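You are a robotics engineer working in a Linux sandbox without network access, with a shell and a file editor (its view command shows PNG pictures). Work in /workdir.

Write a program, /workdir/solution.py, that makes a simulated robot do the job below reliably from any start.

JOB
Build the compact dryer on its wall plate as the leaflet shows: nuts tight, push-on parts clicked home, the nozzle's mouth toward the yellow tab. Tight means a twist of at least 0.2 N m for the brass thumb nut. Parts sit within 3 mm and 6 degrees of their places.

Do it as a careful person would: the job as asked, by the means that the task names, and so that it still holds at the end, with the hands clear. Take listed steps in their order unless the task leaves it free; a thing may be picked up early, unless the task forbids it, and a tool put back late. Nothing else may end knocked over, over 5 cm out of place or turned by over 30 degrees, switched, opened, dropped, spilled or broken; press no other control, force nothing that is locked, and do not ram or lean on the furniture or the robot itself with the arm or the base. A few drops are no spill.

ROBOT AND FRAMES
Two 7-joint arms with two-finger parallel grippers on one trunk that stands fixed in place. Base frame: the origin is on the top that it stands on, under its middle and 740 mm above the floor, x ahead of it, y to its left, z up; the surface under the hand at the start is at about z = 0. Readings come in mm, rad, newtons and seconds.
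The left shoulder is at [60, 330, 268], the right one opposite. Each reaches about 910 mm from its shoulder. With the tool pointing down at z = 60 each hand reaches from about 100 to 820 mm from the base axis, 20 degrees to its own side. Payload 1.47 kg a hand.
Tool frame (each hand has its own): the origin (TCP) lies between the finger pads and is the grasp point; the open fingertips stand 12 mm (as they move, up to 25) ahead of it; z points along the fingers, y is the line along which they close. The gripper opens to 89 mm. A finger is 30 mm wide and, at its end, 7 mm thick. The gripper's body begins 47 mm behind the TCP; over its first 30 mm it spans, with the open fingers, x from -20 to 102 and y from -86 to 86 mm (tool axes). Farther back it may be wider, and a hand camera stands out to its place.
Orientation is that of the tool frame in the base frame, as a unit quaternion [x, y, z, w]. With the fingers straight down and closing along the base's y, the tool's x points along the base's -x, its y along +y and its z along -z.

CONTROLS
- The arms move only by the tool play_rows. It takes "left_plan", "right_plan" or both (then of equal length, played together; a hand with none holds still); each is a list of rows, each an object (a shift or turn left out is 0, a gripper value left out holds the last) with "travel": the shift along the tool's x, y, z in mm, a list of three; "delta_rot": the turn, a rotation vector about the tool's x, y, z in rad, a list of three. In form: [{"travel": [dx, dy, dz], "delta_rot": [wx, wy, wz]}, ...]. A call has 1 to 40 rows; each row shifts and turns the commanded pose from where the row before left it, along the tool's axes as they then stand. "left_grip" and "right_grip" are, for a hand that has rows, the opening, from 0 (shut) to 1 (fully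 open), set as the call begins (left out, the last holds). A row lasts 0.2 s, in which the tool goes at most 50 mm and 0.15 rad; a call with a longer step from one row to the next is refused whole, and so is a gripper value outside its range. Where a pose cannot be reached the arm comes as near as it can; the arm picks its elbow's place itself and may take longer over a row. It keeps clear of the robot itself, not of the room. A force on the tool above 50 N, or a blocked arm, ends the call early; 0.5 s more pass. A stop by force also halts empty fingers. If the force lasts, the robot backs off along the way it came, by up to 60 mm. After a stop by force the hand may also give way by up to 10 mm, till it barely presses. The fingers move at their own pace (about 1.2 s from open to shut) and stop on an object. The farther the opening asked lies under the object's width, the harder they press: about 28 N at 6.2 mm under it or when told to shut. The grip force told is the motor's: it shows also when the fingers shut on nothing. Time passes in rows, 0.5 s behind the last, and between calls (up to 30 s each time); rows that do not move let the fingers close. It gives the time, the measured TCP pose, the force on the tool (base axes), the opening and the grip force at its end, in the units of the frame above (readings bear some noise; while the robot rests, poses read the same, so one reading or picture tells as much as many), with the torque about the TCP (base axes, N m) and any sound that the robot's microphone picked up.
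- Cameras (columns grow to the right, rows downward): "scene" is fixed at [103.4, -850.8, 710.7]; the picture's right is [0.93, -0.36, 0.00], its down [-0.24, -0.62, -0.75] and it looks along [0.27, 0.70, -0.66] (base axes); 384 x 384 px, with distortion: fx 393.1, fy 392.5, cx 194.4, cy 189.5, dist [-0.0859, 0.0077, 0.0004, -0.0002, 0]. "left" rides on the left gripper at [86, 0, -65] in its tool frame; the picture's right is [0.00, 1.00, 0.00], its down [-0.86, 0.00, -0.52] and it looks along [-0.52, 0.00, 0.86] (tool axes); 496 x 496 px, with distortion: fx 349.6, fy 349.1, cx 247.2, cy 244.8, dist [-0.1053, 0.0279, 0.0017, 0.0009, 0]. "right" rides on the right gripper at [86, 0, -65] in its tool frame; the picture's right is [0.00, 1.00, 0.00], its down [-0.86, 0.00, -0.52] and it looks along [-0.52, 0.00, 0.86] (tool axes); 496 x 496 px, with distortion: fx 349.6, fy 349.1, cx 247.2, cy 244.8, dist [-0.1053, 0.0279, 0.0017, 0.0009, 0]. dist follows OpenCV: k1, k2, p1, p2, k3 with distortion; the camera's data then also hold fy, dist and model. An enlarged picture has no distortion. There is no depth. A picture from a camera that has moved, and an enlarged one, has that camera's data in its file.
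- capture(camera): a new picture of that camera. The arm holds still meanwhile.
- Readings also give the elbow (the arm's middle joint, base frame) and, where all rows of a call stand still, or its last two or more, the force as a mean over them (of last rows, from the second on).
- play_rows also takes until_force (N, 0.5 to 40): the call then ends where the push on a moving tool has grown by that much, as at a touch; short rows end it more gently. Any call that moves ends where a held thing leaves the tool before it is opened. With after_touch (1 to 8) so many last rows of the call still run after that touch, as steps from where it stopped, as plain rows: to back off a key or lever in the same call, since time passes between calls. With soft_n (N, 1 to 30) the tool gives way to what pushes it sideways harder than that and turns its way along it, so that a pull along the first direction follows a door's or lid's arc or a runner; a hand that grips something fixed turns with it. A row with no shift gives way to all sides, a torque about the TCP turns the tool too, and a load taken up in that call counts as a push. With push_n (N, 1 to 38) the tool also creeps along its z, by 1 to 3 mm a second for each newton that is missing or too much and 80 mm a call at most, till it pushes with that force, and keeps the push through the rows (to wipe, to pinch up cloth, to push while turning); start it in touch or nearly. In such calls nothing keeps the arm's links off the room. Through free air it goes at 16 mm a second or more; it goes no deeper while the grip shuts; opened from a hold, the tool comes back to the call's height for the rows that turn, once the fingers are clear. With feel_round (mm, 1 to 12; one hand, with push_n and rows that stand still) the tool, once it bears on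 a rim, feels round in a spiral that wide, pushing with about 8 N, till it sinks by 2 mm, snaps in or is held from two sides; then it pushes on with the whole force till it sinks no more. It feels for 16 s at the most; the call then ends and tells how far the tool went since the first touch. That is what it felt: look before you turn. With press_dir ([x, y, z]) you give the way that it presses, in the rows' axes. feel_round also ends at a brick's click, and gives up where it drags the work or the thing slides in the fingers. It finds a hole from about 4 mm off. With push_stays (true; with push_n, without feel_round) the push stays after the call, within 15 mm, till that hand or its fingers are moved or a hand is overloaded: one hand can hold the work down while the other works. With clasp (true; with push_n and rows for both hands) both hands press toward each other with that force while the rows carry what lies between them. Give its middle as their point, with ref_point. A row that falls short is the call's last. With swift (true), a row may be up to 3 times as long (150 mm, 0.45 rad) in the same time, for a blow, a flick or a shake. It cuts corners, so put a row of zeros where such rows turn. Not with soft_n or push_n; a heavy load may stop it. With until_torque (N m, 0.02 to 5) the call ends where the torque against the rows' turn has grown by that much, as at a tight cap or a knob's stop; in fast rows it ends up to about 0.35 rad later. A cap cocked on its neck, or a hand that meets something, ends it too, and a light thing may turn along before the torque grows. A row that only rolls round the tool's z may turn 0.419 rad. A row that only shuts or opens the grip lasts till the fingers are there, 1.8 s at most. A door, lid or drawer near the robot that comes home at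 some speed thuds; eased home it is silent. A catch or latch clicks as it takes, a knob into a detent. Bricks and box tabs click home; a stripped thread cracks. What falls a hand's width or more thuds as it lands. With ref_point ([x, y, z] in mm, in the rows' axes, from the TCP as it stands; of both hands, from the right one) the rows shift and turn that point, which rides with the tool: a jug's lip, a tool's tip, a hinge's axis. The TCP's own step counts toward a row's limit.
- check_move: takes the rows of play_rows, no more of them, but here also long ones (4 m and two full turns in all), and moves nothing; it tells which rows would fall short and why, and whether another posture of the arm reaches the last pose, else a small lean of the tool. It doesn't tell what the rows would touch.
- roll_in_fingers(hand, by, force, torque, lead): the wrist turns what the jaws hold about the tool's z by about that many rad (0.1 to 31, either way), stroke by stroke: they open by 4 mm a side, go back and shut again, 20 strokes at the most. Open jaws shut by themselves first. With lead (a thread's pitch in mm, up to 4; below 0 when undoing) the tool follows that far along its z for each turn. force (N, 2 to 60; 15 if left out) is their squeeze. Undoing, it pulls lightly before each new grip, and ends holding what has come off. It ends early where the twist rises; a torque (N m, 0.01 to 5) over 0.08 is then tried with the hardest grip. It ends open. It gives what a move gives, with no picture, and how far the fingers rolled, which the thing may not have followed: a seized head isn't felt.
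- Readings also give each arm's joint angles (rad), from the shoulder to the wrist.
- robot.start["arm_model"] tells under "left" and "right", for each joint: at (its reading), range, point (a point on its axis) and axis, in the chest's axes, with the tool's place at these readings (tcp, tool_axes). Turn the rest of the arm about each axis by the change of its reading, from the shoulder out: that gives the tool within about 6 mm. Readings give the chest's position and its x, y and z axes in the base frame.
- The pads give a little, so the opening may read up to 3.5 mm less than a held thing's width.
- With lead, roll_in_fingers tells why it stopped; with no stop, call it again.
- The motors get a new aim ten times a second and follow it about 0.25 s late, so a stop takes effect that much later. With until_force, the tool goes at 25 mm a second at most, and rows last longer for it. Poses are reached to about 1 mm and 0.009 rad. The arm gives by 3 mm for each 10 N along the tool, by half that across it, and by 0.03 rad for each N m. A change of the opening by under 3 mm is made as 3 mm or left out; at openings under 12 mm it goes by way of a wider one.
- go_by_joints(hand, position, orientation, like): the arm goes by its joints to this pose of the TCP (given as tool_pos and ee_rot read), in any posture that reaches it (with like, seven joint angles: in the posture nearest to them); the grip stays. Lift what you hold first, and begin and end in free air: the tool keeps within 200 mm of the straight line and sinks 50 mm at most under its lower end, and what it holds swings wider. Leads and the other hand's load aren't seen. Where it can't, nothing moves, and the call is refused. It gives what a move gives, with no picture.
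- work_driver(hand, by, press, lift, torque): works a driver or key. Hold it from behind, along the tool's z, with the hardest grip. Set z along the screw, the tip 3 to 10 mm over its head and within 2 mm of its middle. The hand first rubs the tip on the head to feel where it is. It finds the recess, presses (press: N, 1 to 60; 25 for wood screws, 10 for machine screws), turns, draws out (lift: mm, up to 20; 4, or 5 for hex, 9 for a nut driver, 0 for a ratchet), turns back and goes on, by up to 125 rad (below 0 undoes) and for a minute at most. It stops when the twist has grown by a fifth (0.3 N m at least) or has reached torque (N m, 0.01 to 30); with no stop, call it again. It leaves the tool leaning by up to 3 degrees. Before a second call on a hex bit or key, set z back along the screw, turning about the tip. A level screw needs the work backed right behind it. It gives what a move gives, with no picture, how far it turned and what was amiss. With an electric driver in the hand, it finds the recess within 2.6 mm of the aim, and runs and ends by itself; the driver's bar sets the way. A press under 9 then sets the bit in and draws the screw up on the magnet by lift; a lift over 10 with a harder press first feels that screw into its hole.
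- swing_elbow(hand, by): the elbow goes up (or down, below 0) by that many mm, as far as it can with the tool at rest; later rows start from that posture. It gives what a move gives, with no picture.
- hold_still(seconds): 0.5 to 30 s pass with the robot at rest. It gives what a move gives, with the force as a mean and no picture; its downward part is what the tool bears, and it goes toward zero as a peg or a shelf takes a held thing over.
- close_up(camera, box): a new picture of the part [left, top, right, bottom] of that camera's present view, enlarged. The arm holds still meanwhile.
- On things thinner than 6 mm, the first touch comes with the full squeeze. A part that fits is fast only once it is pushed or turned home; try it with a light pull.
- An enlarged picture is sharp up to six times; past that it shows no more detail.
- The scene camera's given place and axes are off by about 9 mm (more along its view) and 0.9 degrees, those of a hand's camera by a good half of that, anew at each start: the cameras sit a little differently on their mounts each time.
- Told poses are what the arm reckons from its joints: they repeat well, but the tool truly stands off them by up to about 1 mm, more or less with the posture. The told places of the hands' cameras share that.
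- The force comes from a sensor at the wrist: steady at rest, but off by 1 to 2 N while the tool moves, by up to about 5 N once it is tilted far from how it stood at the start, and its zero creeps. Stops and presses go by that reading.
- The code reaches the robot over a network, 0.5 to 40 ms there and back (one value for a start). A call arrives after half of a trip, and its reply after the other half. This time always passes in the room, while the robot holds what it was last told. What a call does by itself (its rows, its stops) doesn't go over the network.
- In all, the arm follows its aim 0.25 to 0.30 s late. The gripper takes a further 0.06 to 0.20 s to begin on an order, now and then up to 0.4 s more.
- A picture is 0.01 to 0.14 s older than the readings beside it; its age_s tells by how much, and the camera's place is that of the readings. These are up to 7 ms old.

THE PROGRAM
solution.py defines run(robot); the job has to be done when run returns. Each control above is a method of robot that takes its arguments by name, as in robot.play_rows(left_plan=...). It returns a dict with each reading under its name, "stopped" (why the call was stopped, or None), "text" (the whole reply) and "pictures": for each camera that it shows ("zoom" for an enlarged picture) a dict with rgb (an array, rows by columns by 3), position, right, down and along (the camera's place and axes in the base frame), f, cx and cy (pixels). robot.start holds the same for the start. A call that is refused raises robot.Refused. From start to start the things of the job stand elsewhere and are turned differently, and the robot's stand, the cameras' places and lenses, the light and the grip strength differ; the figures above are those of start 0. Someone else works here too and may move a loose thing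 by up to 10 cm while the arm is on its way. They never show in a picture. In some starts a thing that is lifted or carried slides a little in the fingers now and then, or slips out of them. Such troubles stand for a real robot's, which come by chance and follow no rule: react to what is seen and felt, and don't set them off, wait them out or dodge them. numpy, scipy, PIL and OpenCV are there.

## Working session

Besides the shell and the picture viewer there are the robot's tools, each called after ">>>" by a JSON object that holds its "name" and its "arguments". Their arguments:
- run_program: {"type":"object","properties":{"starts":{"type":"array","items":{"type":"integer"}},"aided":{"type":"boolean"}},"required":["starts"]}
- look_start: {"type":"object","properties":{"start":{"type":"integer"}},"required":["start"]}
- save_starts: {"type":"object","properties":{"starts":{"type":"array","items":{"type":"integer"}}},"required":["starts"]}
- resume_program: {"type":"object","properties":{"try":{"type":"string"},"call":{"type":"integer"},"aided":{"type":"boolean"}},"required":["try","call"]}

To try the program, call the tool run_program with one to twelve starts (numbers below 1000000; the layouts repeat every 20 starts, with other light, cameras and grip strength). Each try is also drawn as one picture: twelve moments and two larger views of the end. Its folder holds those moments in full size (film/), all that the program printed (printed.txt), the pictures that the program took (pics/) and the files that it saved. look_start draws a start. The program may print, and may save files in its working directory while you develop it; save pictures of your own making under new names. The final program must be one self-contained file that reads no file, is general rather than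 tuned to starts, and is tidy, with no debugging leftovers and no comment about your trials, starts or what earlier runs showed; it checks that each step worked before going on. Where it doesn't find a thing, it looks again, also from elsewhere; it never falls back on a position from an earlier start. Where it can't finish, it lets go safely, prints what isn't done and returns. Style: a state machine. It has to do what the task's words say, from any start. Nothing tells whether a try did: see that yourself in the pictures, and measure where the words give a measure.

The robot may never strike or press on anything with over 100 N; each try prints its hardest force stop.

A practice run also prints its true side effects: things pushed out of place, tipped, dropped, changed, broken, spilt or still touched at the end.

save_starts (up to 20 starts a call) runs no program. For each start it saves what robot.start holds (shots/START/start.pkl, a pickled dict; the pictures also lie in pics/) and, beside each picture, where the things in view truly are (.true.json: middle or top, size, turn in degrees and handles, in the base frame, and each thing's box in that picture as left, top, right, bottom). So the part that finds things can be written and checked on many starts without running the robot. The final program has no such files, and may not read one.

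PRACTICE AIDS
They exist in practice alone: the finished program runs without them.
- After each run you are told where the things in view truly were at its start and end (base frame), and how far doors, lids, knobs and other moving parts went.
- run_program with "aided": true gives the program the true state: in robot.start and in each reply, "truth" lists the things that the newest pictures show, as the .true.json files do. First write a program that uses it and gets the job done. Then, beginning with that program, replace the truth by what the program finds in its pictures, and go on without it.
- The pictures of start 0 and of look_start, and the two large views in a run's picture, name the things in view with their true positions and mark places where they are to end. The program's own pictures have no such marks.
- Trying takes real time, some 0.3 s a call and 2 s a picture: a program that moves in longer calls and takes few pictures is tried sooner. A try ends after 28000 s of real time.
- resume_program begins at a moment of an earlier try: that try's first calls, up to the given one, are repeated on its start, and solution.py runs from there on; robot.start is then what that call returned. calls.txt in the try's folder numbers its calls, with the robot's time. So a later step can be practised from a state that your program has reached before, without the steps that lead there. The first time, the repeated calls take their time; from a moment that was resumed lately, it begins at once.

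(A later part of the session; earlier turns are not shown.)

```bash
cd /workdir; sed -n 270,345p src/h_job.py; cat src/g_plan.py
```

```text
        return self.calibrate_cameras

    def calibrate_cameras(self):
        """Find how each hand's camera sits on its mount, from a few views of the plate."""
        middle = place(self.plate.pose, (0, 0, 20))
        around = place(self.plate.pose, brick((-108, 108), (-108, 108), (0, 30)))
        for arm in sorted(self.uncalibrated, key=lambda arm: arm is not self.arm):
            views, room = [], self.room()
            for roll, slant, distance in CALIBRATION_VIEWS:
                facing = heading(middle[:2] - arm.chain.base) + 180 + roll
                if len(views) < 5 and self.travel(arm, viewpoint(middle, distance, slant, facing), room):
                    views.append(arm.look(around))
                    if arm.wood is None:
                        self.overview()
            if len(views) < 3:
                raise Setback(f"the {arm.side} hand can't see the plate from enough sides")
            pose, mount = calibrate(self.plate.shape, views, self.plate.pose)
            log("calibrated", arm.side, [round(agreement(self.plate.shape, [view], pose), 2) for view in views], pose[:3, 3], heading(pose[:3, 0]), mount[:3, 3], np.degrees(rotvec_of(mount)))  #DEV
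            if min(agreement(self.plate.shape, [view], pose) for view in views) < 0.4:
                self.plate_seen_by = None
                raise Setback("the views of the plate don't agree")
            self.plate.pose, arm.mount = pose, mount
            self.uncalibrated.remove(arm)
        return self.survey

    def survey(self):
        """Look over the table till every part is found: first where a lost one was last seen, then everywhere."""
        if self.plate_seen_by is None:
            return self.find_plate
        if self.uncalibrated:
            return self.calibrate_cameras
        last_seen = [part.last_seen[:2] for part in self.missing() if part.last_seen is not None]
        nearest_first = sorted(SURVEY_SPOTS[:4], key=lambda spot: -spot[1] * self.arm.chain.base[1])
        slant, roll = (0, 0) if self.patience > PATIENCE - 8 else (15, 60 - 40 * (self.patience % 4))
        strictly, tried = bool(last_seen) or self.patience < PATIENCE - 1, []
        for spot in last_seen + nearest_first + SURVEY_SPOTS[4:]:
            if self.missing() and self.visit((*spot, 0), SURVEY_HEIGHT, slant, (roll, 0, 60, -60, 120, -120)):
                view, labels = self.overview()
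                self.note_bare_table(view, labels)
                self.forget_moved_parts(view, labels)
                suspects = [(part, middle, 20, 30) for part, middle in self.look_for_parts(view, labels, strictly)]
                top, middle = self.plate.shape.corners()[:, 2].max(), self.plate.pose[:3, 3] * (1, 1, 0)
                for part in self.missing():
                    if part.last_seen is not None and np.linalg.norm((part.last_seen - middle)[:2]) < 260:
                        suspects.append((part, middle, 125, top))
                for part, middle, spread, top in suspects:
                    fresh = all(other is not part or np.linalg.norm(middle - where) > 30 for other, where in tried)
                    if strictly and part.pose is None and fresh and len(tried) < 8:
                        tried.append((part, middle))
                        self.hunt(part, middle, spread, top, roll)
        if self.patience == PATIENCE: log("missing", [part.name for part in self.missing()]); checkpoint(self)  #DEV
        return self.choose

    # -- taking a part

    def choose(self):
        """Bring a hand over the next part of the leaflet, or over a part that is in the way of that one."""
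        self.transfer, self.patience = None, self.patience - 1
        due, *later = [part for part in self.parts if not part.fitted] or [None]
        if due is None or self.patience < 0:
            return self.finish
        self.part = due
        if due.pose is None:
            raise Setback(f"the {due.name} was not found")
        near = sorted((np.linalg.norm(place(part.pose, part.skin) - due.middle(), axis=1).min(), index)
                      for index, part in enumerate(later) if part.pose is not None)
        for part in [due] + [later[index] for distance, index in near if distance < NEAR]:
            planner = Planner(self.arms, part, self.plate.pose @ due.seat, self.room(part), self.free_spots(part))
            for transfer in itertools.islice(planner.transfers() if part is due else planner.clearings(due.middle()), 60):
                if self.approach(transfer, planner.room):
                    self.part, self.transfer = part, transfer
                    log("transfer", part.name, transfer.arm.side, transfer.final, transfer.width, transfer.opening, "pick", transfer.arm.chain.describe(part.pose @ transfer.grip), "put", transfer.arm.chain.describe(transfer.goal @ transfer.grip), transfer.goal[:3, 3])  #DEV
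                    return self.inspect
        if not self.failed_picks:
            raise Setback(f"no hand reaches the {due.name}")
        self.failed_picks.clear()

# ---------------------------------------------------------------------------
# Choosing the next move for a part
# ---------------------------------------------------------------------------

HOVER = 65.0
NEAR = 130.0
LEANS = (0, -20, 20, -35, 35, 55, 65)


class Transfer:
    """One arm takes a part with one grip, and puts it down at the goal: its seat, or a free spot of the table."""

    def __init__(self, arm, part, grip, width, opening, goal, final):
        self.arm, self.part, self.grip, self.width = arm, part, grip, width
        self.opening, self.goal, self.final = opening, goal, final
        self.origin, self.tries = part.pose, 0

    def carrying(self, start, held, room):
        """The route on which the tool, from the start on, carries the part to just above the goal. Else None."""
        above = shift(z=self.part.entry + 10 if self.final else 15) @ self.goal @ invert(held)
        return self.arm.route(start, above, room, self.arm.hull(self.width, place(held, self.part.skin)))

    def planned_route(self, pose, room):
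        """That route for the part picked up at this pose just as planned."""
        return self.carrying(pose @ self.grip, invert(self.grip), room)


class Planner:
    """Lists the transfers that bring a part nearer to its seat, best first."""

    def __init__(self, arms, part, seat, room, free_spots):
        self.arms, self.part, self.seat, self.room, self.free_spots = arms, part, seat, room, free_spots
        self.rated = {}

    def rate(self, arm, tool, opening):
        """How good a tool pose is for closing or opening the fingers at, or None if it won't do."""
        key = arm.side, round(opening), (tool.round(2) + 0.0).tobytes()
        if key not in self.rated:
            self.rated[key] = None
            _, reach, _, roll = arm.chain.describe(tool)[:4]
            wrist = place(tool, [(0, 0, -220), (0, 0, -220 - HOVER)])[:, :2]
            from_other_arm = np.linalg.norm(wrist - arm.chain.base * (1, -1), axis=1).min()
            if abs(roll) < 160 and reach < 800 and from_other_arm > 182:
                way = [tool @ shift(z=-back) for back in (0, 15, 35, HOVER)]
                clearance = self.room.clearance(np.vstack([place(pose, arm.hull(opening)) for pose in way]))
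                if clearance and arm.reaches(way[::3], self.room):
                    strains = roll / 90, max(abs(reach - 420) - 130, 0) / 50, max(240 - from_other_arm, 0) / 20
                    self.rated[key] = min(clearance, 12) - np.square(strains).sum()
        return self.rated[key]

    def pick(self, arm, pose, grips):
        """The first of the grips that the arm can take with the part at this pose: (rating, grip, width, opening)."""
        for place_in_line, (grip, width) in enumerate(grips):
            for spare in (26, 12, 7):
                opening = min(width + spare, FULL_OPENING)
                rating = self.rate(arm, pose @ grip, opening)
                if rating is not None:
                    return rating + spare / 10 - place_in_line, grip, width, opening
        return None

    def to_seat(self, pose):
        part, found = self.part, []
        seats = [self.seat @ turn(Z, yaw) for yaw in range(0, 360, part.period)]
        for arm in self.arms:
            for rating, grip, width, opening in filter(None, (self.pick(arm, pose, [one]) for one in part.top_grips())):
                ratings = [self.rate(arm, seat @ grip, width + 8) for seat in seats]
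                ends = [(end, seat) for end, seat in zip(ratings, seats) if end is not None]
                if ends:
                    end, seat = max(ends, key=lambda entry: entry[0])
                    found.append((rating + end, Transfer(arm, part, grip, width, opening, seat, True)))
        return [transfer for _, transfer in sorted(found, key=lambda entry: -entry[0])]

    def grips(self, pose, righting):
        """Ways to hold the part at this pose and put it down nearer to upright (if righting) or as it is.

        Each is a list of grips, the deepest first; the direction in the part that then points up; and its merit.
        """
        part, up, at_rest = self.part, pose[2, :3], self.part.at_rest(pose)
        if part.period == 360 and up[2] > 0.8:
            for (grip, width), lean in itertools.product(part.top_grips(), (0, -15, 15, -30, 30)):
                if not righting and (abs(lean) < 20 or width > 50):
                    yield [(shift(z=abs(lean) / 4) @ grip @ turn(Y, lean), width)], Z, -abs(lean) / 5
            return
        for across, new_ups in part.pinches(up):
            if abs(across @ up) > (0.05 if at_rest else 0.75):
                continue
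            down = unit((up @ across) * across - up)
            for new_up, lean in itertools.product(new_ups, LEANS):
                along = spin(across * np.radians(lean)) @ down
                new_lean = np.degrees(np.arctan2(np.cross(along, new_up) @ across, -along @ new_up))
                wanted = new_up[2] > up[2] + 0.3 if righting else new_up @ up > (0.99 if at_rest else 0.6)
                if wanted and -36 < new_lean < 66:
                    for aside in (0,) if at_rest and (righting or lean) else (0, -9, 9):
                        grips = [part.grip(across, along, [up, new_up], aside, short) for short in (0, 3.5, 7, 10, 13)]
                        merit = 4 * (along @ up) ** 2 - abs(aside) / 3 + 3 * new_up[2]
                        yield list(filter(None, grips[:2] if at_rest else grips)), new_up, merit

    def to_table(self, pose, righting, spots):
        """Transfers to one of the spots that tip the part nearer to upright (if righting) or leave it as it is."""
        part = self.part
        picks = [(self.pick(arm, pose, grips), arm, up, merit)
                 for grips, up, merit in self.grips(pose, righting) for arm in self.arms]
        picks = sorted((entry for entry in picks if entry[0]), key=lambda entry: -entry[0][0] - entry[3])
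        for (_, grip, width, opening), arm, up, _ in picks:
            rest = part.resting(tipping(up, Z))
            goals = []
            for spot in spots:
                roll = arm.chain.describe(shift(*spot) @ rest @ grip)[3]
                goals += [shift(*spot) @ turn(Z, yaw - roll) @ rest for yaw in (0, 40, -40, 90, -90)]
            for goal in goals:
                if self.room.clear(place(goal, part.skin) + 2 * Z, 20) and (self.rate(arm, goal @ grip, width + 16) or 0) > 4:
                    yield Transfer(arm, part, grip, width, opening, goal, False)

    def leads_on(self, goal):
        """Whether the part can be taken further from this pose."""
        spots = [goal[:3, 3] * (1, 1, 0), *self.free_spots[:3]]
        onward = self.to_seat(goal) if goal[2, 2] > 0.5 else self.to_table(goal, True, spots)
        return any(transfer.planned_route(goal, self.room) for transfer in itertools.islice(onward, 4))

    def transfers(self):
        pose, here = self.part.pose, self.part.middle() * (1, 1, 0)
        if pose[2, 2] > 0.98:
            yield from self.to_seat(pose)
        elsewhere = sorted((spot for spot in self.free_spots if np.linalg.norm(spot - here) > 30),
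                           key=lambda spot: np.linalg.norm(spot - here))
        for righting in (True, False):
            taken = set()
            for transfer in self.to_table(pose, righting, [here] * (righting or not self.part.at_rest(pose)) + elsewhere):
                key = transfer.arm.side, transfer.grip.tobytes()
                if key not in taken and transfer.planned_route(pose, self.room) and self.leads_on(transfer.goal):
                    taken.add(key)
                    yield transfer

    def clearings(self, place_to_free):
        """Transfers that only take the part away from a place."""
        spots = [spot for spot in self.free_spots if np.linalg.norm(spot - place_to_free) > NEAR + 30]
        return self.to_table(self.part.pose, False, spots)
```

```bash
cd /workdir; cat src/f_parts.py; cat src/e_arm.py
```

```text
# ---------------------------------------------------------------------------
# The parts in the leaflet's order, and the ways of holding them
# ---------------------------------------------------------------------------

ROUND = 15
FINGER_HALF_WIDTH = 15.0
# Headings along which the fingers may close, the part's width there, and the height and x of the fingertips' middle.
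Hold = collections.namedtuple("Hold", "ways width height x", defaults=[0])


class Thing:
    """Something on the table, with its pose as last seen (None while that is unknown)."""

    def __init__(self, name, shape):
        self.name, self.shape = name, shape
        self.pose, self.last_seen = None, None
        corners = shape.corners()
        self.centre = (corners.min(0) + corners.max(0)) / 2

    def middle(self):
        return place(self.pose, self.centre)


class Assembly(Thing):
    """The wall plate with all that is fitted on it."""

    def take_in(self, part):
        if part.hides_plate:
            board, self.shape = self.shape.solids[:2], Shape()
            self.shape.solids = board
        self.shape.include(part.shape, part.seat)


class Part(Thing):
    """A part of the dryer.

    looks:  its colours (the first one tells it apart), and the width of the widest disc that fits in its outline
    period: the turn about its own axis after which it looks the same
    holds:  how the fingers may hold it for putting it in its place
    seat:   what it goes on, its place on that, and how far above that place it first meets anything
    click:  for a push-on part, the height of the face that takes the push
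    thread: for a nut, how far it has to run down its stud
    """

    def __init__(self, name, shape, looks, period, holds, seat, click=None, thread=0.0, tumbles=True):
        super().__init__(name, shape)
        (self.colours, self.girth), self.period = looks, period
        self.holds = [Hold(*hold) for hold in holds]
        base, spot, self.entry = seat
        self.seat = shift(*spot) if base is None else base.seat @ shift(*spot)
        self.skin, self.fine_skin = skin(shape, 6.0), skin(shape, 2.5)
        tilts = [(np.eye(4), period)]
        if tumbles:
            tilts += [(turn(X, 90), 360), (turn(Y, 90), 360)][:1 if period == ROUND else 2] + [(turn(X, 180), period)]
        self.rests = [(self.resting(tilt), 5 if turns == ROUND else turns) for tilt, turns in tilts]
        self.click, self.thread = click, thread
        self.hides_plate = self.girth > 150
        self.fitted, self.fast = False, False

    def resting(self, tilt):
        corners = place(tilt, self.shape.corners())
        return shift(*-(corners.min(0) + corners.max(0))[:2] / 2, -corners[:, 2].min()) @ tilt

    def nearest_rest(self, pose):
        """The usual way of resting on the table that is nearest to this pose."""
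        up = pose[2, :3]
        side = unit(up * (1, 1, 0))
        ups = [Z, -Z, side] if self.period == ROUND else [Z, -Z, X, -X, Y, -Y] if len(self.rests) > 1 else [Z]
        axes = tipping(pose[:3, :3] @ max(ups, key=lambda other: other @ up), Z) @ frame(axes=pose[:3, :3])
        rest = self.resting(axes)
        return shift(*place(pose - rest, self.centre) * (1, 1, 0)) @ rest

    def at_rest(self, pose):
        distance, angle = gap(pose, self.nearest_rest(pose))
        return distance < 3 and angle < 4

    def nearest_alike(self, pose, other):
        """Of the poses in which the part looks as it does in the first, the one nearest to the other."""
        if self.period == ROUND:
            return pose @ turn(Z, heading((invert(pose) @ other)[:3, 0]))
        return min((pose @ turn(Z, yaw) for yaw in range(0, 360, self.period)), key=lambda alike: gap(alike, other)[1])

    def squared_up(self, seen, planned):
        """Its pose in the tool's frame once the pads have shut on it, from that pose as seen before and as planned."""
        slack = [Y, planned[:3, 2]] if self.period == 360 else [Y]
        turned = sum(axis * (axis @ rotvec_of(seen @ invert(planned))) for axis in slack)
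        pinch = place(invert(planned), 15 * Z)
        held = frame(axes=spin(turned)) @ planned
        return shift(*place(seen, pinch) * (1, 0, 1) - place(held, pinch)) @ held

    def top_grips(self):
        """The tool's poses in the part's frame for putting it in its place, each with the width between the pads."""
        return [(shift(x, 0, height + fingertip(width)) @ turn(Z, way + side) @ DOWN, width)
                for ways, width, height, x in self.holds for way in ways for side in (0, 180)]

    def pinches(self, up):
        """Lines along which the fingers can close on the part while up (in its axes) points up.

        Each comes with the directions in the part that may point up once it is put down.
        """
        level = X if self.period == 180 or abs(up[2]) > 0.999 else unit(np.cross(Z, up))
        for way in range(0, 360, 90 if self.period == 180 else 15):
            across = spin(Z * np.radians(way)) @ level
            yield across, [Z, np.cross(Z, across), np.cross(across, Z), -Z]
        if self.period < 360:
            for across in (Z, -Z):
                yield across, [X, Y, -X, -Y] if self.period == 180 else [np.cross(level, Z)]

    def grip(self, across, along, ups, aside, short):
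        """A grip across the part's middle and its width there, or None if the fingers would get no fair hold.

        It is as deep as the table allows with each of ups (in the part's axes) pointing up, or so much short of that.
        """
        axes = np.array([np.cross(across, along), across, along]).T
        tip = self.centre * Z + 10 * along + aside * axes[:, 0]
        for up in ups:
            lowest = tip @ up - FINGER_HALF_WIDTH * abs(axes[:, 0] @ up) - (self.skin @ up).min()
            tip = tip + max(0.0, 3.0 - lowest) * unit(up - (up @ across) * across)
        tip = tip - short * along
        x, y, z = ((self.fine_skin - tip) @ axes).T
        in_line = np.abs(x) < FINGER_HALF_WIDTH
        padded = y[in_line & (z < -2)]
        if len(padded) < 20 or np.ptp(padded) < np.ptp(y[in_line]) - 0.5 or abs(padded.min() + padded.max()) > 3:
            return None
        width = np.ptp(padded)
        return (frame(tip, axes) @ shift(z=-fingertip(width)), width) if width < FULL_OPENING - 10 and z.min() > -62 else None


def dryer_parts():
    """The parts in the order in which they are fitted."""
    along_x, along_y, every_way = (90,), (0,), range(0, 180, 15)
    fuse = Part("fuse carrier", fuse_shape(), (["red"], 26), 180,
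                [(along_x, 26, 15), (along_y, 14, 15)], (None, (-50, 62, PLATE_TOP), 12), click=32)
    terminal = Part("terminal block", terminal_shape(), (["green"], 28), 180,
                    [(along_x, 16, 13), (along_y, 32, 13)], (None, (-60, -60, PLATE_TOP), 10), click=28)
    timer = Part("timer", timer_shape(), (["blue"], 36), 180,
                 [(along_x, 36, 22), (along_y, 28, 22)], (None, (48, -68, PLATE_TOP), 12), click=42)
    motor = Part("motor", motor_shape(), (["pale", "dark", "brown"], 46), ROUND,
                 [(every_way, 46, 19.5)], (None, (36, 22, PLATE_TOP), 16))
    capacitor = Part("capacitor", capacitor_shape(), (["pale", "dark"], 27), ROUND,
                     [(every_way, 27, 30)], (None, (-12, -66, PLATE_TOP), 18))
    fan = Part("fan", fan_shape(), (["orange", "red", "brown"], 56), ROUND,
               [(every_way, 56, 4)], (motor, (0, 0, 38), 15), click=15.6)
    housing = Part("fan housing", housing_shape(), (["dark", "pale"], 68), 360,
                   [(every_way, 41, 48), ((45, 55, 65), 69, 22)], (None, (36, 22, POST_TOP - 42.4), 40), tumbles=False)
    nuts = [Part("thumb nut", nut_shape(), (["yellow"], 25), ROUND,
                 [(every_way, 24.8, 8)], (None, (*stud, POST_TOP + 3.5), 12), thread=6.2) for stud in STUDS]
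    heater = Part("heater", heater_shape(), (["brown", "pale", "dark"], 40), ROUND,
                  [(every_way, 40, 55)], (None, (-48, 0, PLATE_TOP), 14), click=78)
    air_filter = Part("air filter", filter_shape(), (["yellow"], 53), ROUND,
                      [(every_way, 53, 4)], (housing, (0, 0, 46), 15), click=18)
    cover = Part("cover", cover_shape(), (["pale"], 175), 360, [((80, 90, 100), 46, 99, COLLAR[0])],
                 (None, (0, 0, PLATE_TOP), 88), click=COVER_TOP, tumbles=False)
    button = Part("button cap", button_shape(), (["teal"], 28), ROUND,
                  [(every_way, 28, 10)], (cover, (*BEZEL, 98), 8), click=18.4)
    nozzle = Part("nozzle", nozzle_shape(), (["pale", "dark"], 46), 360,
                  [(range(-30, 31, 10), 54, 12), (along_x, 64.3, 12, -5.1)],
                  (cover, (*COLLAR, COVER_TOP), 16), click=42, tumbles=False)
    return [fuse, terminal, timer, motor, capacitor, fan, housing, *nuts, heater, air_filter, cover, button, nozzle]

# ---------------------------------------------------------------------------
# The arms, and the room that they move in
# ---------------------------------------------------------------------------

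DOWN = frame(axes=np.diag([-1.0, 1.0, -1.0]))
CAMERA = frame((86.4, 0, -64.3), np.array([[0, 1, 0], [-0.856, 0, -0.517], [-0.517, 0, 0.856]]).T)
CAMERA_LEAN = 31.1
FULL_OPENING = 89.0
BALL = np.vstack([[(0, 0, -1)], circle(0.71, -0.71, count=8), circle(1, 0, count=10)])


class Setback(Exception):
    """A step did not go as planned."""


@functools.lru_cache(maxsize=None)
def gripper(width):
    """The gripper's shape and its skin at an opening of so many whole mm."""
    shape = gripper_shape(width)
    return shape, skin(shape, 7.0)


class Room:
    """How high things stand over each spot of the table, for keeping clear of them."""

    CORNER, SIZE = np.array([-150, -950]), (1000, 1900)

    def __init__(self, things):
        self.blocks = sorted((place(pose, solid.corners) for shape, pose in things for solid in shape.solids),
                             key=lambda corners: corners[:, 2].max())
        self.maps = {}

    def heights(self, margin):
        if margin not in self.maps:
            heights = np.full(self.SIZE, 1.0, np.float32)
            for corners in self.blocks:
                outline = cv2.convexHull((corners[:, :2] - self.CORNER)[:, ::-1].round().astype(np.int32))
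                top = float(corners[:, 2].max() + min(margin, 0.6 * margin + 1))
                cv2.fillConvexPoly(heights, outline, top)
                cv2.polylines(heights, [outline], True, top, max(1, 2 * margin))
            self.maps[margin] = heights
        return self.maps[margin]

    def clear(self, points, margin):
        cells = (points[:, :2] - self.CORNER).round().astype(int).clip(0, np.array(self.SIZE) - 1)
        return bool(np.all(points[:, 2] >= self.heights(margin)[cells[:, 0], cells[:, 1]]))

    def clearance(self, points):
        """The widest of a few margins that all the points keep, or 0."""
        widest = 0
        for margin in (2, 4, 7, 12, 20):
            if not self.clear(points, margin):
                break
            widest = margin
        return widest


class Chain:
    """An arm's joints: where they put the tool, and which angles reach a pose."""

    # How far (rad) each joint stays from its limits; nearer to them, the robot would swing its elbow down.
    SPARE = np.array([0.2, 0.2, 0.2, 0.06, 0.4, 0.3, 0.4])

    def __init__(self, model, chest):
        self.zero, self.limits = np.array(model["at"]), np.array(model["range"])
        self.points, self.axes = np.array(model["point"]) + chest, unit(np.array(model["axis"]))
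        self.tool = frame(np.array(model["tcp"]) + chest, Rotation.from_matrix(np.array(model["tool_axes"]).T).as_matrix())
        self.base = self.points[0, :2]
        self.sense = np.sign(self.axes[0, 2])
        self.aside = self.compose([50 * np.sign(self.base[1]), 430, 430, 0, 0, 0])

    def forward(self, joints):
        """The tool's pose, and each joint's place and axis."""
        motion, points, axes = np.eye(4), [], []
        for point, axis, angle in zip(self.points, self.axes, joints - self.zero):
            points.append(place(motion, point))
            axes.append(motion[:3, :3] @ axis)
            rotation = spin(axis * angle)
            motion = motion @ frame(point - rotation @ point, rotation)
        return motion @ self.tool, np.array(points), np.array(axes)

    def inverse(self, pose, joints, rounds=12):
        """Joint angles near the given ones, the elbow drawn upward, that reach the pose; None if there are none."""
        joints = np.array(joints, float)
        for _ in range(rounds):
            tool, points, axes = self.forward(joints)
            error = np.r_[(pose - tool)[:3, 3] / 300, cv2.Rodrigues(pose[:3, :3] @ tool[:3, :3].T)[0][:, 0]]
            if np.abs(error).max() < 0.003:
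                inside = np.all((joints > self.limits[:, 0] + self.SPARE) & (joints < self.limits[:, 1] - self.SPARE))
                return joints if inside else None
            slopes = np.vstack([np.cross(axes, tool[:3, 3] - points).T / 300, axes.T])
            slopes[:, 2] = 0
            step = slopes.T @ np.linalg.solve(slopes @ slopes.T + 1e-4 * np.eye(6), error)
            step[2] = -0.5 * joints[2]
            joints += step * min(1, 0.5 / np.abs(step).max())
        return None

    def posture(self, pose):
        """The usual elbow-up joint angles for a pose, or None."""
        bearing, _, _, roll = self.describe(pose)[:4]
        guess = np.radians([self.sense * bearing, 0, 0, 110, 0, 60, -self.sense * roll])
        return self.inverse(pose, guess, 30)

    def describe(self, pose):
        """A pose as bearing, reach and height from the arm's base, the wrist's roll, and the tool's lean."""
        out = pose[:2, 3] - self.base
        bearing = heading(out)
        axes = (turn(Z, -bearing) @ pose)[:3, :3]
        lean = unit(np.cross(-Z, axes[:, 2])) * np.arccos(np.clip(-axes[2, 2], -1, 1))
        return np.array([bearing, np.linalg.norm(out), pose[2, 3], heading(spin(-lean) @ axes[:, 0]), *lean[:2]])

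    def compose(self, terms):
        bearing, reach, height, roll = terms[:4]
        axes = spin([*terms[4:], 0]) @ (turn(Z, roll + 180) @ DOWN)[:3, :3]
        return shift(*self.base) @ turn(Z, bearing) @ frame((reach, 0, height), axes)

    def links(self, joints):
        """Points on the underside of the forearm and the wrist."""
        points = self.forward(joints)[1]
        centres = np.linspace(points[3], points[4], 7)
        return (centres[:, None] + 62 * BALL).reshape(-1, 3)


def rows_through(start, poses):
    rows = []
    for pose in poses:
        step = invert(start) @ pose
        rows.append({"travel": step[:3, 3].tolist(), "delta_rot": rotvec_of(step).tolist()})
        start = pose
    return rows


def straight(start, goal, stride=30.0):
    distance, angle = gap(start, goal)
    count = int(max(distance / stride, angle / 7)) + 1
    return [between(start, goal, (index + 1) / count) for index in range(count)]


class Arm:
    """One arm with its gripper and camera."""

    def __init__(self, robot, side):
        self.robot, self.side = robot, side
        self.chain = Chain(robot.start["arm_model"][side], np.array(robot.start["chest position"]))
        self.mount, self.wood, self.parked = np.eye(4), None, False
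        self.lens = View(robot.start["pictures"][side])
        self.heard_snap = False
        self.read(robot.start)

    def read(self, reply):
        side = self.side
        self.pose = frame(reply[f"{side}_tool_pos"], Rotation.from_quat(reply[f"{side}_ee_rot"]).as_matrix())
        self.joints = np.array(reply[f"{side}_joint angles"])
        self.force = np.array(reply[f"{side}_wrist_force"])
        self.width, self.elbow = reply[f"{side}_gripper_width"], np.array(reply[f"{side}_elbow"])
        self.stopped, self.text = reply["stopped"] or "", reply["text"]
        self.heard_snap |= "snap" in str(reply.get("heard"))
        self.aim = self.pose

    def call(self, control, **arguments):
        try:
            self.read(getattr(self.robot, control)(**arguments))
        except self.robot.Refused as refusal:
            raise Setback(f"{control} was refused: {refusal}") from refusal

    def play(self, rows, width=None, **options):
        if width is not None:
            options[f"{self.side}_grip"] = float(np.clip(width / FULL_OPENING, 0, 1))
        for first in range(0, len(rows), 40):
            self.call("play_rows", **{f"{self.side}_plan": rows[first:first + 40]}, **options)
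            if self.stopped:
                break

    def follow(self, poses, **options):
        """Go through the poses in free air; anything that stops the arm is a setback.

        Rows count from the commanded pose, which isn't told: aim is a running estimate of it.
        """
        goal = poses[-1]
        for _ in range(2):
            self.play(rows_through(self.aim, poses), **options)
            miss = gap(self.pose, goal)[0]
            if self.stopped or miss > 20:
                break
            if miss < 2:
                log("  miss", (self.pose - goal)[:3, 3], np.degrees(rotvec_of(self.pose @ invert(goal))))  #DEV
                self.aim = between(goal, self.pose, 0.25)
                return
            poses = straight(self.pose, goal)
        if self.stopped or miss > 5:
            raise Setback(f"the {self.side} arm did not get there: {self.stopped or 'it fell short'}")

    def move(self, goal, stride=30.0, **options):
        self.follow(straight(self.aim, goal, stride), **options)

    def feel(self, way, force, stride=4.0):
        """Shift by way (base axes) until something pushes back with that force; tells whether it did."""
        start, way = self.aim, np.asarray(way, float)
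        self.play(rows_through(start, straight(start, shift(*way) @ start, stride)), until_force=force)
        share = (self.pose - start)[:3, 3] @ way / (way @ way) if self.stopped else 1
        self.aim = shift(*share * way) @ start
        return bool(self.stopped)

    def wiggle(self, radius, push):
        """Go once round a small level circle while pushing along the tool, and end where the work lets it rest."""
        middle = self.aim
        ring = [shift(*point) @ middle for point in circle(radius, 0, count=6 + int(5 * radius))]
        self.play(rows_through(middle, [middle, *ring, ring[0], middle, middle]), push_n=push)
        self.aim = shift(z=(self.pose - middle)[2, 3]) @ middle

    def grip(self, width):
        aim = self.aim
        self.play([{}, {}], width)
        self.aim = aim

    def can_follow(self, legs):
        """The robot's own word on whether it gets through these lists of poses and keeps clear of itself."""
        shares = (1 - np.cos(np.linspace(0, np.pi, 19))) / 2
        poses = [leg[index] for leg in legs for index in np.unique(np.round(shares * (len(leg) - 1)).astype(int))]
        try:
            return "short" not in self.robot.check_move(**{f"{self.side}_plan": rows_through(self.pose, poses)})["text"]
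        except self.robot.Refused:
            return False

    def arc(self, start, goal):
        """Poses from start to goal round the arm's base, the wrist rolling the way that its joint allows."""
        first, last = self.chain.describe(start), self.chain.describe(goal)
        distance = abs(np.radians(last[0] - first[0])) * max(first[1], last[1]) + np.linalg.norm((last - first)[1:3])
        angle = abs(last[0] - first[0] + last[3] - first[3]) + np.degrees(np.linalg.norm((last - first)[4:]))
        count = int(max(distance / 35, angle / 7)) + 1
        while True:
            poses = [self.chain.compose(terms) for terms in np.linspace(first, last, count + 1)]
            if all(gap(a, b)[1] < 8 for a, b in zip(poses, poses[1:])):
                return poses[1:]
            count += 1 + count // 5

    def hull(self, width=None, load=()):
        """Points all over the gripper at this opening, and over its load, in the tool's frame."""
        return np.vstack([gripper(int(round(self.width if width is None else width)))[1], np.reshape(load, (-1, 3))])

    def route(self, start, goal, room, hull):
        """The lowest way to the goal on which the hull keeps clear of the room: up, across and down. Else None."""
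        ends = [min(12, room.clearance(place(pose, hull))) for pose in (start, goal)]
        if not ends[1]:
            return None
        for level in (62, 35, 95, 130, 170, 220, 280, 350):
            above = [shift(z=max(0, level - place(pose, hull)[:, 2].min())) @ pose for pose in (start, goal)]
            legs = [(straight(start, above[0]), ends[0]),
                    (self.arc(*above), 12 if gap(*above)[0] > 40 else min(12, max(2, min(ends)))),
                    (straight(above[1], goal), ends[1])]
            if all(not margin or room.clear(place(between(a, b, share), hull), margin)
                   for poses, margin in legs for a, b in zip(poses[:1] + poses, poses) for share in (0.5, 1)):
                poses = [pose for leg, _ in legs for pose in leg]
                if self.reaches(poses, room):
                    return [b for a, b in zip([start] + poses, poses) if max(gap(a, b)) > 0.05] or [goal]
        return None

    def reaches(self, poses, room):
        joints = self.chain.posture(poses[0])
        for pose in poses:
            joints = None if joints is None else self.chain.inverse(pose, joints)
            if joints is None or not room.clear(self.chain.links(joints), 12):
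                return False
        return True

    def raise_elbow(self):
        """Swing the elbow back up if it has drifted to the side."""
        joints = self.chain.posture(self.pose)
        if joints is not None:
            sag = self.chain.forward(joints)[1][3, 2] - self.elbow[2]
            if sag > 60:
                self.call("swing_elbow", hand=self.side, by=float(sag))

    def travel(self, poses, then=()):
        """Follow a route if the arm can, and if it can go on through the legs then; tells whether it went."""
        if poses is None or not self.can_follow([poses, *then]):
            return False
        self.parked = False
        for leg in np.array_split(poses, len(poses) // 15 + 1):
            self.follow(list(leg))
            self.raise_elbow()
        return True

    def unwind(self, pose):
        """Go to a pose high in free air by the joints, into the usual posture."""
        self.call("go_by_joints", hand=self.side, position=pose[:3, 3].tolist(),
                  orientation=Rotation.from_matrix(pose[:3, :3]).as_quat().tolist(),
                  like=self.chain.posture(pose).tolist())

    def look(self, points=None, blockers=()):
        """A picture, enlarged to hold the given points if there are any."""
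        if points is None:
            picture = self.robot.capture(camera=self.side)["pictures"][self.side]
        else:
            self.lens.pose = self.pose @ CAMERA @ self.mount
            pixels = self.lens.project(points)
            pixels = self.lens.centre + 0.97 * (pixels - self.lens.centre)
            side = float(np.clip(np.ptp(pixels, axis=0).max(), 84, self.lens.size.min() - 1))
            corner = ((pixels.min(0) + pixels.max(0) - side) / 2).clip(0, self.lens.size - 1 - side)
            box = [int(value) for value in (*corner, *(corner + side))]
            picture = self.robot.close_up(camera=self.side, box=box)["pictures"]["zoom"]
        return View(picture, self.mount, [(gripper(int(round(self.width)))[0], self.pose), *blockers])


def viewpoint(target, distance, slant, facing):
    """The tool's pose from which its camera looks at the target, slant off the vertical, toward that heading."""
    axes = turn(Z, facing) @ turn(Y, CAMERA_LEAN - slant) @ DOWN
    return shift(*(np.asarray(target) - (axes @ CAMERA @ shift(z=distance))[:3, 3])) @ axes
```

```bash
cd /workdir; cat src/d_search.py; cat src/c_vision.py
```

```text
# ---------------------------------------------------------------------------
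# Finding things: by their colours first, then by their edges
# ---------------------------------------------------------------------------

# Each colour as log(red / green) and log(blue / green), counted from the table's wood.
HUES = {"wood": (0.03, 0.0), "pale": (-0.19, 0.38), "brown": (0.3, -0.06), "orange": (0.72, -0.18), "red": (1.0, 0.28),
        "yellow": (0.0, -0.72), "green": (-1.0, -0.28), "teal": (-1.0, 0.4), "blue": (-0.7, 0.95)}
COLOURS = [*HUES, "dark"]


def wood_colour(view):
    """The mean colour of the table's wood as this camera sees it."""
    rgb = cv2.blur(view.rgb, (5, 5)).reshape(-1, 3).astype(float)
    return np.median(rgb[(rgb[:, 0] > 1.05 * rgb[:, 1]) & (rgb[:, 1] > 1.15 * rgb[:, 2]) & (rgb[:, 1] > 40)], axis=0)


def colour_map(view, wood):
    """For each pixel, the index of its colour in COLOURS."""
    light = np.log((cv2.GaussianBlur(view.rgb.astype(np.float32), (0, 0), 0.8) + 2) / (wood + 2).astype(np.float32))
    hue = light[..., ::2] - light[..., 1:2]
    labels = np.argmin([np.square(hue - np.float32(mark)).sum(2) for mark in HUES.values()], axis=0)
    brightest = light.max(2)
    labels[(brightest < -1.4) | (labels == COLOURS.index("pale")) & (brightest < -0.5)] = COLOURS.index("dark")
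    return labels


def coloured(labels, colours):
    return np.isin(labels, [COLOURS.index(colour) for colour in colours])


def silhouette(view, things, margin=0):
    """The pixels that the things cover, and so many more round them."""
    mask = np.zeros(view.size[::-1], np.uint8)
    for shape, pose in things:
        for solid in shape.solids:
            local = place(invert(view.pose) @ pose, solid.corners)
            if local[:, 2].max() > 5:
                local[:, 2] = local[:, 2].clip(5)
                outline = cv2.convexHull(view.pixels(local).clip(-9000, 9000).round().astype(np.int32))
                cv2.fillConvexPoly(mask, outline, 1)
    return cv2.distanceTransform(1 - mask, cv2.DIST_L2, 3) <= margin


class Spot:
    """A patch of a picture that isn't bare table: its middle, the widest disc (mm) that fits in, and its colours."""

    def __init__(self, view, labels, unknown, core, depth):
        rows, columns = np.nonzero(core)
        self.pixel = np.array([columns.mean(), rows.mean()])
        self.girth = 2 * depth * place(invert(view.pose), view.on_level(self.pixel, 20))[2] / view.focal
        away = cv2.distanceTransform(np.uint8(~core), cv2.DIST_L2, 3) / depth
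        self.patch, around = away < 0.8, (away > 1.3) & (away < 1.8)
        self.stands_alone = unknown[around].sum() < 0.3 * around.sum()
        self.shares = np.bincount(labels[self.patch], minlength=len(COLOURS)) / self.patch.sum()

    def share(self, colours):
        return sum(self.shares[COLOURS.index(colour)] for colour in colours)


def spots(view, labels, known):
    """The patches that neither the table nor the known things account for, widest first."""
    mask = cv2.morphologyEx(np.uint8(labels > 0), cv2.MORPH_CLOSE, np.ones((3, 3)))
    holes = ndimage.label(mask == 0)[0]
    mask[np.bincount(holes.ravel())[holes] < 400] = 1
    mask[silhouette(view, [*known, *view.blockers], 5) | (view.rgb.max(2) == 0)] = 0
    found, unknown = [], mask.copy()
    while len(found) < 60:
        depth = cv2.distanceTransform(np.pad(mask, 1), cv2.DIST_L2, 5)[1:-1, 1:-1]
        if depth.max() < 4:
            break
        cores = ndimage.label(depth > 0.8 * depth.max())[0]
        found.append(Spot(view, labels, unknown, cores == cores.flat[depth.argmax()], depth.max()))
        mask[cv2.dilate(np.uint8(found[-1].patch), np.ones((5, 5))) > 0] = 0
    return found


def colour_agreement(view, alike, shape, pose):
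    """The share of a thing's outline that the mask alike fills, less half that share of its surroundings."""
    sighted = ~silhouette(view, view.blockers[:1], 3)
    margin = view.focal / np.linalg.norm(view.eye - pose[:3, 3])
    inside = silhouette(view, [(shape, pose)]) & sighted
    around = silhouette(view, [(shape, pose)], 7 * margin) & ~silhouette(view, [(shape, pose), *view.blockers], 2 * margin)
    return alike[inside].sum() / max(inside.sum(), 60) - 0.5 * alike[around].sum() / max(around.sum(), 1)


def edge_maps(view, step):
    """The picture shrunk by step: for each of eight directions, how clear an edge across it is."""
    size = np.ceil(view.size / step).astype(int)
    grid = np.dstack(np.meshgrid(np.arange(size[0]), np.arange(size[1]))) * step
    down, right = np.gradient(sample(view.tone(step), grid), axis=(0, 1))
    slopes = np.array([np.linalg.norm(right * np.cos(angle) + down * np.sin(angle), axis=2)
                       for angle in np.arange(8) * np.pi / 8])
    return np.tanh((2 * (slopes - 0.7 * np.roll(slopes, 4, axis=0)) - Match.FAINT).clip(0) / Match.CLEAR)


def outline_samples(pixels, margin):
    """Pixels well inside the outline of the given ones, and as many just outside it."""
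    rays = circle(1, 0)[:, :2]
    middle = (pixels.min(0) + pixels.max(0)) / 2
    rim = pixels[((pixels - middle) @ rays.T).argmax(0)]
    rim = (rim + np.roll(rim, 2, axis=0)) / 2
    return (np.vstack([middle + share * (rim - middle) for share in (0.4, 0.85)]),
            np.vstack([rim + widths * margin * np.roll(rays, 1, axis=0) for widths in (1, 2)]))


def scan(shape, view, poses, grain, spread, tint=None):
    """Slide each pose over the table, in steps of grain up to spread; returns (score, best pose) for each.

    The score counts the edges that the picture bears out, and how well tint, a mask of it, fills the outline.
    """
    step = max(1.0, grain * view.focal / np.linalg.norm(view.eye - poses[0][:3, 3]))
    reach = int(spread / grain) + 1
    maps = edge_maps(view, step) - 0.3
    if tint is not None:
        tinted = cv2.resize(np.float32(tint), None, fx=1 / step, fy=1 / step, interpolation=cv2.INTER_AREA)
        tinted = cv2.resize(tinted, maps.shape[:0:-1])
        maps = np.concatenate([maps, [1.5 * (tinted - 1), -0.7 * tinted]])
    windows = np.lib.stride_tricks.sliding_window_view(
        np.pad(maps, ((0, 0), (reach + 1, reach + 1), (reach + 1, reach + 1))), (2 * reach + 1,) * 2, axis=(1, 2))
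    results = []
    for pose in poses:
        eye = place(invert(pose), view.eye)
        points, tangents = shape.edges(eye)
        some = slice(None, None, len(points) // 260 + 1)
        shown = ~shape.hides(points[some], eye)
        world = place(pose, points[some][shown])
        pixels = view.project(world)
        along = view.project(world + 0.1 * tangents[some][shown] @ pose[:3, :3].T) - pixels
        layer = (np.arctan2(-along[:, 0], along[:, 1]) * 8 / np.pi).round().astype(int) % 8
        if tint is not None:
            inner, outer = outline_samples(pixels, 3 * step)
            pixels, layer = np.vstack([pixels, inner, outer]), np.r_[layer, [8] * len(inner), [9] * len(outer)]
        inside = view.contains(pixels)
        columns, rows = (pixels[inside] / step).round().astype(int).T + 1
        score = windows[layer[inside], rows, columns].sum(0)
        best = np.array(np.unravel_index(score.argmax(), score.shape))[::-1]
        middle = world.mean(0)
        moved = view.on_level(view.project(middle) + (best - reach) * step, middle[2]) - middle
        results.append((score.max(), shift(*moved) @ pose))
    return results


def track(shape, views, pose, spread=5.0, doubt=ON_TABLE):
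    """Find again a thing that has shifted by up to spread from this pose. Returns its pose and its agreement."""
    pose = scan(shape, views[0], [pose], 0.8, spread)[0][1]
    return fit(shape, views, pose, doubt, (2.5, 1.6, 1.2, 0.8))


def settle(shape, views, found, doubt):
    """Improve on a fit (a pose and its agreement) that may have caught on the wrong ones of close edges."""
    for step in circle(1.3, 0, count=6):
        other = fit(shape, views, shift(*step) @ found[0], doubt, (1.1, 0.9, 0.8))
        found = max(found, other, key=lambda entry: entry[1])
    return found


def locate(shape, views, rests, middle, spread=None, tries=5):
    """The resting pose near the middle (a point on the table) that the pictures bear out best, and how well.

    rests lists the ways in which the thing can rest, each with the turn after which it looks the same again.
    """
    grain = max(0.7, np.ptp(shape.corners(), axis=0).max() / 56)
    poses = [shift(*middle) @ turn(Z, yaw) @ rest for rest, period in rests for yaw in range(0, period, 5)]
    chosen = []
    for _, pose in sorted(scan(shape, views[0], poses, grain, spread or 18 * grain), key=lambda entry: -entry[0]):
        if len(chosen) < tries and all(gap(pose, other)[1] > 14 for other in chosen):
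            chosen.append(pose)
    fits = [track(shape, views, fit(shape, views, pose, reaches=grain * np.array([2.5, 1.8, 1.2]))[0], 2 * grain)
            for pose in chosen]
    return max(fits, key=lambda entry: evidence(shape, views, entry[0]))


def all_turns(period):
    """A fair spread of the ways in which a thing can be turned, if it looks the same after period about its axis."""
    spins = period // 16 or 1
    count = min(2500 // spins, 800)
    return [turn(Z, 137.5 * index) @ turn(Y, np.degrees(np.arccos(1 - (2 * index + 1) / count))) @ turn(Z, yaw)
            for index in range(count) for yaw in np.arange(spins) * period / spins]


def locate_anyhow(shape, period, views, tints, middles, spread):
    """Poses, turned any way and within spread of one of the middles, that the pictures suggest.

    The first picture gives the line of sight and the turn, the others how far along that line it is.
    """
    corners = shape.corners()
    centre, grain = (corners.min(0) + corners.max(0)) / 2, max(1.2, np.ptp(corners, axis=0).max() / 40)
    eye, guesses = views[0].eye, []
    for middle in middles:
        poses = [shift(*middle) @ axes @ shift(*-centre) for axes in all_turns(period)]
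        for score, pose in sorted(scan(shape, views[0], poses, grain, spread, tints[0]), key=lambda entry: -entry[0])[:150]:
            there = place(pose, centre)
            guesses.append((score, shift(*there) @ tipping(middle - eye, there - eye) @ shift(*-there) @ pose))
    chosen, depths = [], np.arange(-36, 37, 2 * grain)
    for score, pose in sorted(guesses, key=lambda entry: -entry[0]):
        near = [other for _, other in chosen if np.linalg.norm(place(pose - other, centre)) < 12]
        if len(chosen) < 50 and len(near) < 25 and all(gap(pose, other)[1] > 10 for other in near):
            chosen.append((score, pose))
    ranked = []
    for score, pose in chosen:
        poses = [shift(*depth * unit(place(pose, centre) - eye)) @ pose for depth in depths]
        scores = sum(np.array([entry[0] for entry in scan(shape, view, poses, grain, grain / 2, tint)])
                     for view, tint in zip(views[1:], tints[1:]))
        ranked.append((score + scores.max(), poses[scores.argmax()]))
    return [fit(shape, views, pose, ANYHOW, grain * np.array([3, 2.2, 1.6, 1.1, 0.8, 0.6]))
            for _, pose in sorted(ranked, key=lambda entry: -entry[0])[:16]]


def evidence(shape, views, pose):
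    """The edge points borne out, less a price for each that should show."""
    return sum((Match(view, shape, pose, 0.8).support() - 0.4).sum() for view in views)


def calibrate(shape, views, pose):
    """Find how a hand's camera sits on its mount from views of one fixed thing that lies near this pose.

    Returns the thing's pose and the camera's offset from its told place; the views are corrected.
    """
    doubt = np.r_[ON_TABLE, 4, 4, 7, 0.012, 0.012, 0.012, np.tile([0.3] * 3 + [0.001] * 3, len(views))]
    values = np.zeros(len(doubt))

    def arrange(v):
        mount = nudge(np.eye(4), v[6:12])
        for view, wobble in zip(views, v[12:].reshape(-1, 6)):
            view.pose = nudge(view.told @ mount, wobble)
        return nudge(pose, v[:6]), mount

    def misses(v):
        placed = arrange(v)[0]
        return np.concatenate([match.misses(placed) for match in matches])

    matches = []
    for view in views:
        guesses = [shift(*depth * view.pose[:3, 2]) @ pose @ turn(Z, yaw)
                   for depth in range(-24, 25, 4) for yaw in (-1, 0, 1)]
        ranked = sorted(scan(shape, view, guesses, 1.0, 28), key=lambda entry: -entry[0])
        fits = [fit(shape, [view], guess, ANYHOW, (2.5, 2, 1.5, 1.2, 0.8)) for _, guess in ranked[:3]]
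        matches.append(Match(view, shape, max(fits, key=lambda entry: entry[1])[0], 1.0))
    for span in (100, 20, 6):
        for match in matches:
            match.span = span
        values = solve(misses, matches, values, doubt, rounds=2)
    for reach in (1.5, 1.0, 0.8):
        matches = [Match(view, shape, arrange(values)[0], reach) for view in views]
        values = solve(misses, matches, values, doubt, rounds=2)
    return arrange(values)

# ---------------------------------------------------------------------------
# Pictures, and fitting a shape's edges to them
# ---------------------------------------------------------------------------

class View:
    """One picture, freed of distortion, with the place of its camera and the things that block its sight."""

    def __init__(self, picture, mount=np.eye(4), blockers=()):
        self.rgb = np.ascontiguousarray(picture["rgb"])
        self.focal = float(picture["f"])
        self.centre = np.array([picture["cx"], picture["cy"]], float)
        if picture.get("dist") is not None:
            lens = np.array([[self.focal, 0, self.centre[0]], [0, picture["fy"], self.centre[1]], [0, 0, 1]])
            ideal = np.array([[self.focal, 0, self.centre[0]], [0, self.focal, self.centre[1]], [0, 0, 1]])
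            self.rgb = cv2.undistort(self.rgb, lens, np.asarray(picture["dist"], float), None, ideal)
        axes = Rotation.from_matrix(np.array([picture["right"], picture["down"], picture["along"]]).T).as_matrix()
        self.told = frame(picture["position"], axes)
        self.pose = self.told @ mount
        self.blockers = list(blockers)
        self.size = np.array(self.rgb.shape[1::-1])
        self.blurred = {}

    @property
    def eye(self):
        return self.pose[:3, 3]

    def pixels(self, local):
        return self.centre + self.focal * local[..., :2] / np.maximum(local[..., 2:], 1.0)

    def project(self, points):
        return self.pixels(place(invert(self.pose), points))

    def on_level(self, pixels, z):
        """The points at height z that these pixels show."""
        flat = (np.asarray(pixels, float) - self.centre) / self.focal
        rays = np.concatenate([flat, np.ones(flat.shape[:-1] + (1,))], -1) @ self.pose[:3, :3].T
        return self.eye + rays * ((z - self.eye[2]) / np.minimum(rays[..., 2], -1e-3))[..., None]

    def contains(self, pixels, margin=2):
        return np.all((pixels >= margin) & (pixels <= self.size - 1 - margin), axis=-1)

    def blocked(self, points):
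        hidden = np.zeros(len(points), bool)
        for shape, pose in self.blockers:
            back = invert(pose)
            hidden |= shape.hides(place(back, points), place(back, self.eye))
        return hidden

    def tone(self, step):
        """The picture with its dark tones stretched, smoothed for sampling every step pixels."""
        level = max(0, int(round(2 * np.log2(step))))
        if level not in self.blurred:
            tone = np.sqrt(self.rgb.astype(np.float32) / 255 + 0.02)
            self.blurred[level] = cv2.GaussianBlur(tone, (0, 0), 0.75 * 2 ** (level / 2))
        return self.blurred[level]


def sample(image, pixels):
    pixels = pixels.astype(np.float32)
    return cv2.remap(image, pixels[..., 0], pixels[..., 1], cv2.INTER_LINEAR, borderMode=cv2.BORDER_REPLICATE)


class Match:
    """The visible edge points of a shape in one view, each with the picture's edge nearest to it."""

    FAINT, CLEAR = 0.008, 0.035

    def __init__(self, view, shape, pose, reach):
        eye = place(invert(pose), view.eye)
        points, tangents = shape.edges(eye)
        world = place(pose, points)
        pixels = view.project(world)
        along = view.project(world + 0.1 * tangents @ pose[:3, :3].T) - pixels
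        depth = place(invert(view.pose), world)[:, 2]
        seen = view.contains(pixels, 4) & (depth > 20) & (np.linalg.norm(along, axis=1) * depth > 0.02 * view.focal)
        seen[seen] = ~shape.hides(points[seen], eye)
        seen[seen] = ~view.blocked(world[seen])
        self.view, self.index, self.points = view, np.flatnonzero(seen), points[seen]
        along, pixels = unit(along[seen]), pixels[seen]
        self.normals = along[:, ::-1] * (1, -1)
        self.scale = view.focal / np.median(depth[seen] if seen.any() else 300)
        self.span = max(reach * self.scale, 2.5)
        self.offsets, self.weights = self.search(pixels, along) if seen.any() else (np.zeros(0), np.zeros(0))
        self.targets = pixels + self.offsets[:, None] * self.normals

    def search(self, pixels, along):
        step = max(1.0, self.span / 9)
        half = int(np.ceil(self.span / step)) + 2
        across = np.arange(-half, half + 1) * step
        line = pixels[:, None] + across[None, :, None] * self.normals[:, None]
        tone = self.view.tone(step)
        profile = sum(sample(tone, line + k * step * along[:, None]) for k in (-1.5, 0, 1.5)) / 3
        slope = np.linalg.norm(profile[:, 2:] - profile[:, :-2], axis=2)
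        before, here, after = slope[:, :-2], slope[:, 1:-1], slope[:, 2:]
        strength = np.tanh((here - self.FAINT).clip(0) / self.CLEAR) * ((here >= before) & (here > after))
        offsets = across[2:-2] + step * 0.5 * (before - after) / np.minimum(before - 2 * here + after, -1e-6)
        merit = strength * (1 + here.clip(0, 0.3)) * np.exp(-2 * (across[2:-2] / self.span) ** 2)
        best = np.arange(len(pixels)), merit.argmax(1)
        return offsets[best].clip(-self.span, self.span), strength[best]

    def misses(self, pose, camera=None):
        """How far (pixels) each point lies from its edge, with the shape and the camera at these poses."""
        local = place(invert(self.view.pose if camera is None else camera) @ pose, self.points)
        return ((self.view.pixels(local) - self.targets) * self.normals).sum(1)

    def support(self):
        """For each point, from 0 to 1, how well an edge of the picture bears it out."""
        return self.weights * np.exp(-0.5 * (self.offsets / max(0.3 * self.scale, 0.8)) ** 2)


def solve(misses, matches, values, doubt, rounds=3):
    """Robust least squares: misses(values) gives the matches' misses; doubt is each value's prior spread."""
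    weights = np.concatenate([match.weights for match in matches])
    widths = np.concatenate([np.full(len(match.weights), 0.3 * match.span) for match in matches])
    for _ in range(rounds):
        now = misses(values)
        slopes = np.array([(misses(values + 1e-4 * step) - now) / 1e-4 for step in np.diag(doubt)]).T
        trust = weights / (widths ** 2 + now ** 2) ** 2 * widths ** 2
        normal = slopes.T @ (slopes * trust[:, None]) + np.eye(len(values))
        values = values - doubt * np.linalg.solve(normal, slopes.T @ (trust * now) + values / doubt)
    return values


ON_TABLE = np.array([20, 20, 0.05, 1e-4, 1e-4, 0.5])
ANYHOW = np.array([10, 10, 10, 0.2, 0.2, 0.3])


def fit(shape, views, pose, doubt=ON_TABLE, reaches=(5, 3, 2, 1.2, 0.8), axes=np.eye(3)):
    """Move the shape till its edges lie on the pictures'. Returns the pose and the share of edges borne out.

    doubt says how far it may shift along, and turn about, the given axes; reaches are the search widths (mm).
    """
    def moved(values):
        return nudge(pose, np.r_[axes @ values[:3], axes @ values[3:]])

    values = np.zeros(6)
    for reach in reaches:
        matches = [Match(view, shape, moved(values), reach) for view in views]
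        values = solve(lambda v: np.concatenate([match.misses(moved(v)) for match in matches]),
                       matches, values, np.asarray(doubt, float))
    return moved(values), agreement(shape, views, moved(values))


def agreement(shape, views, pose):
    support = np.concatenate([Match(view, shape, pose, 0.8).support() for view in views])
    return support.sum() / max(len(support), 30)
```

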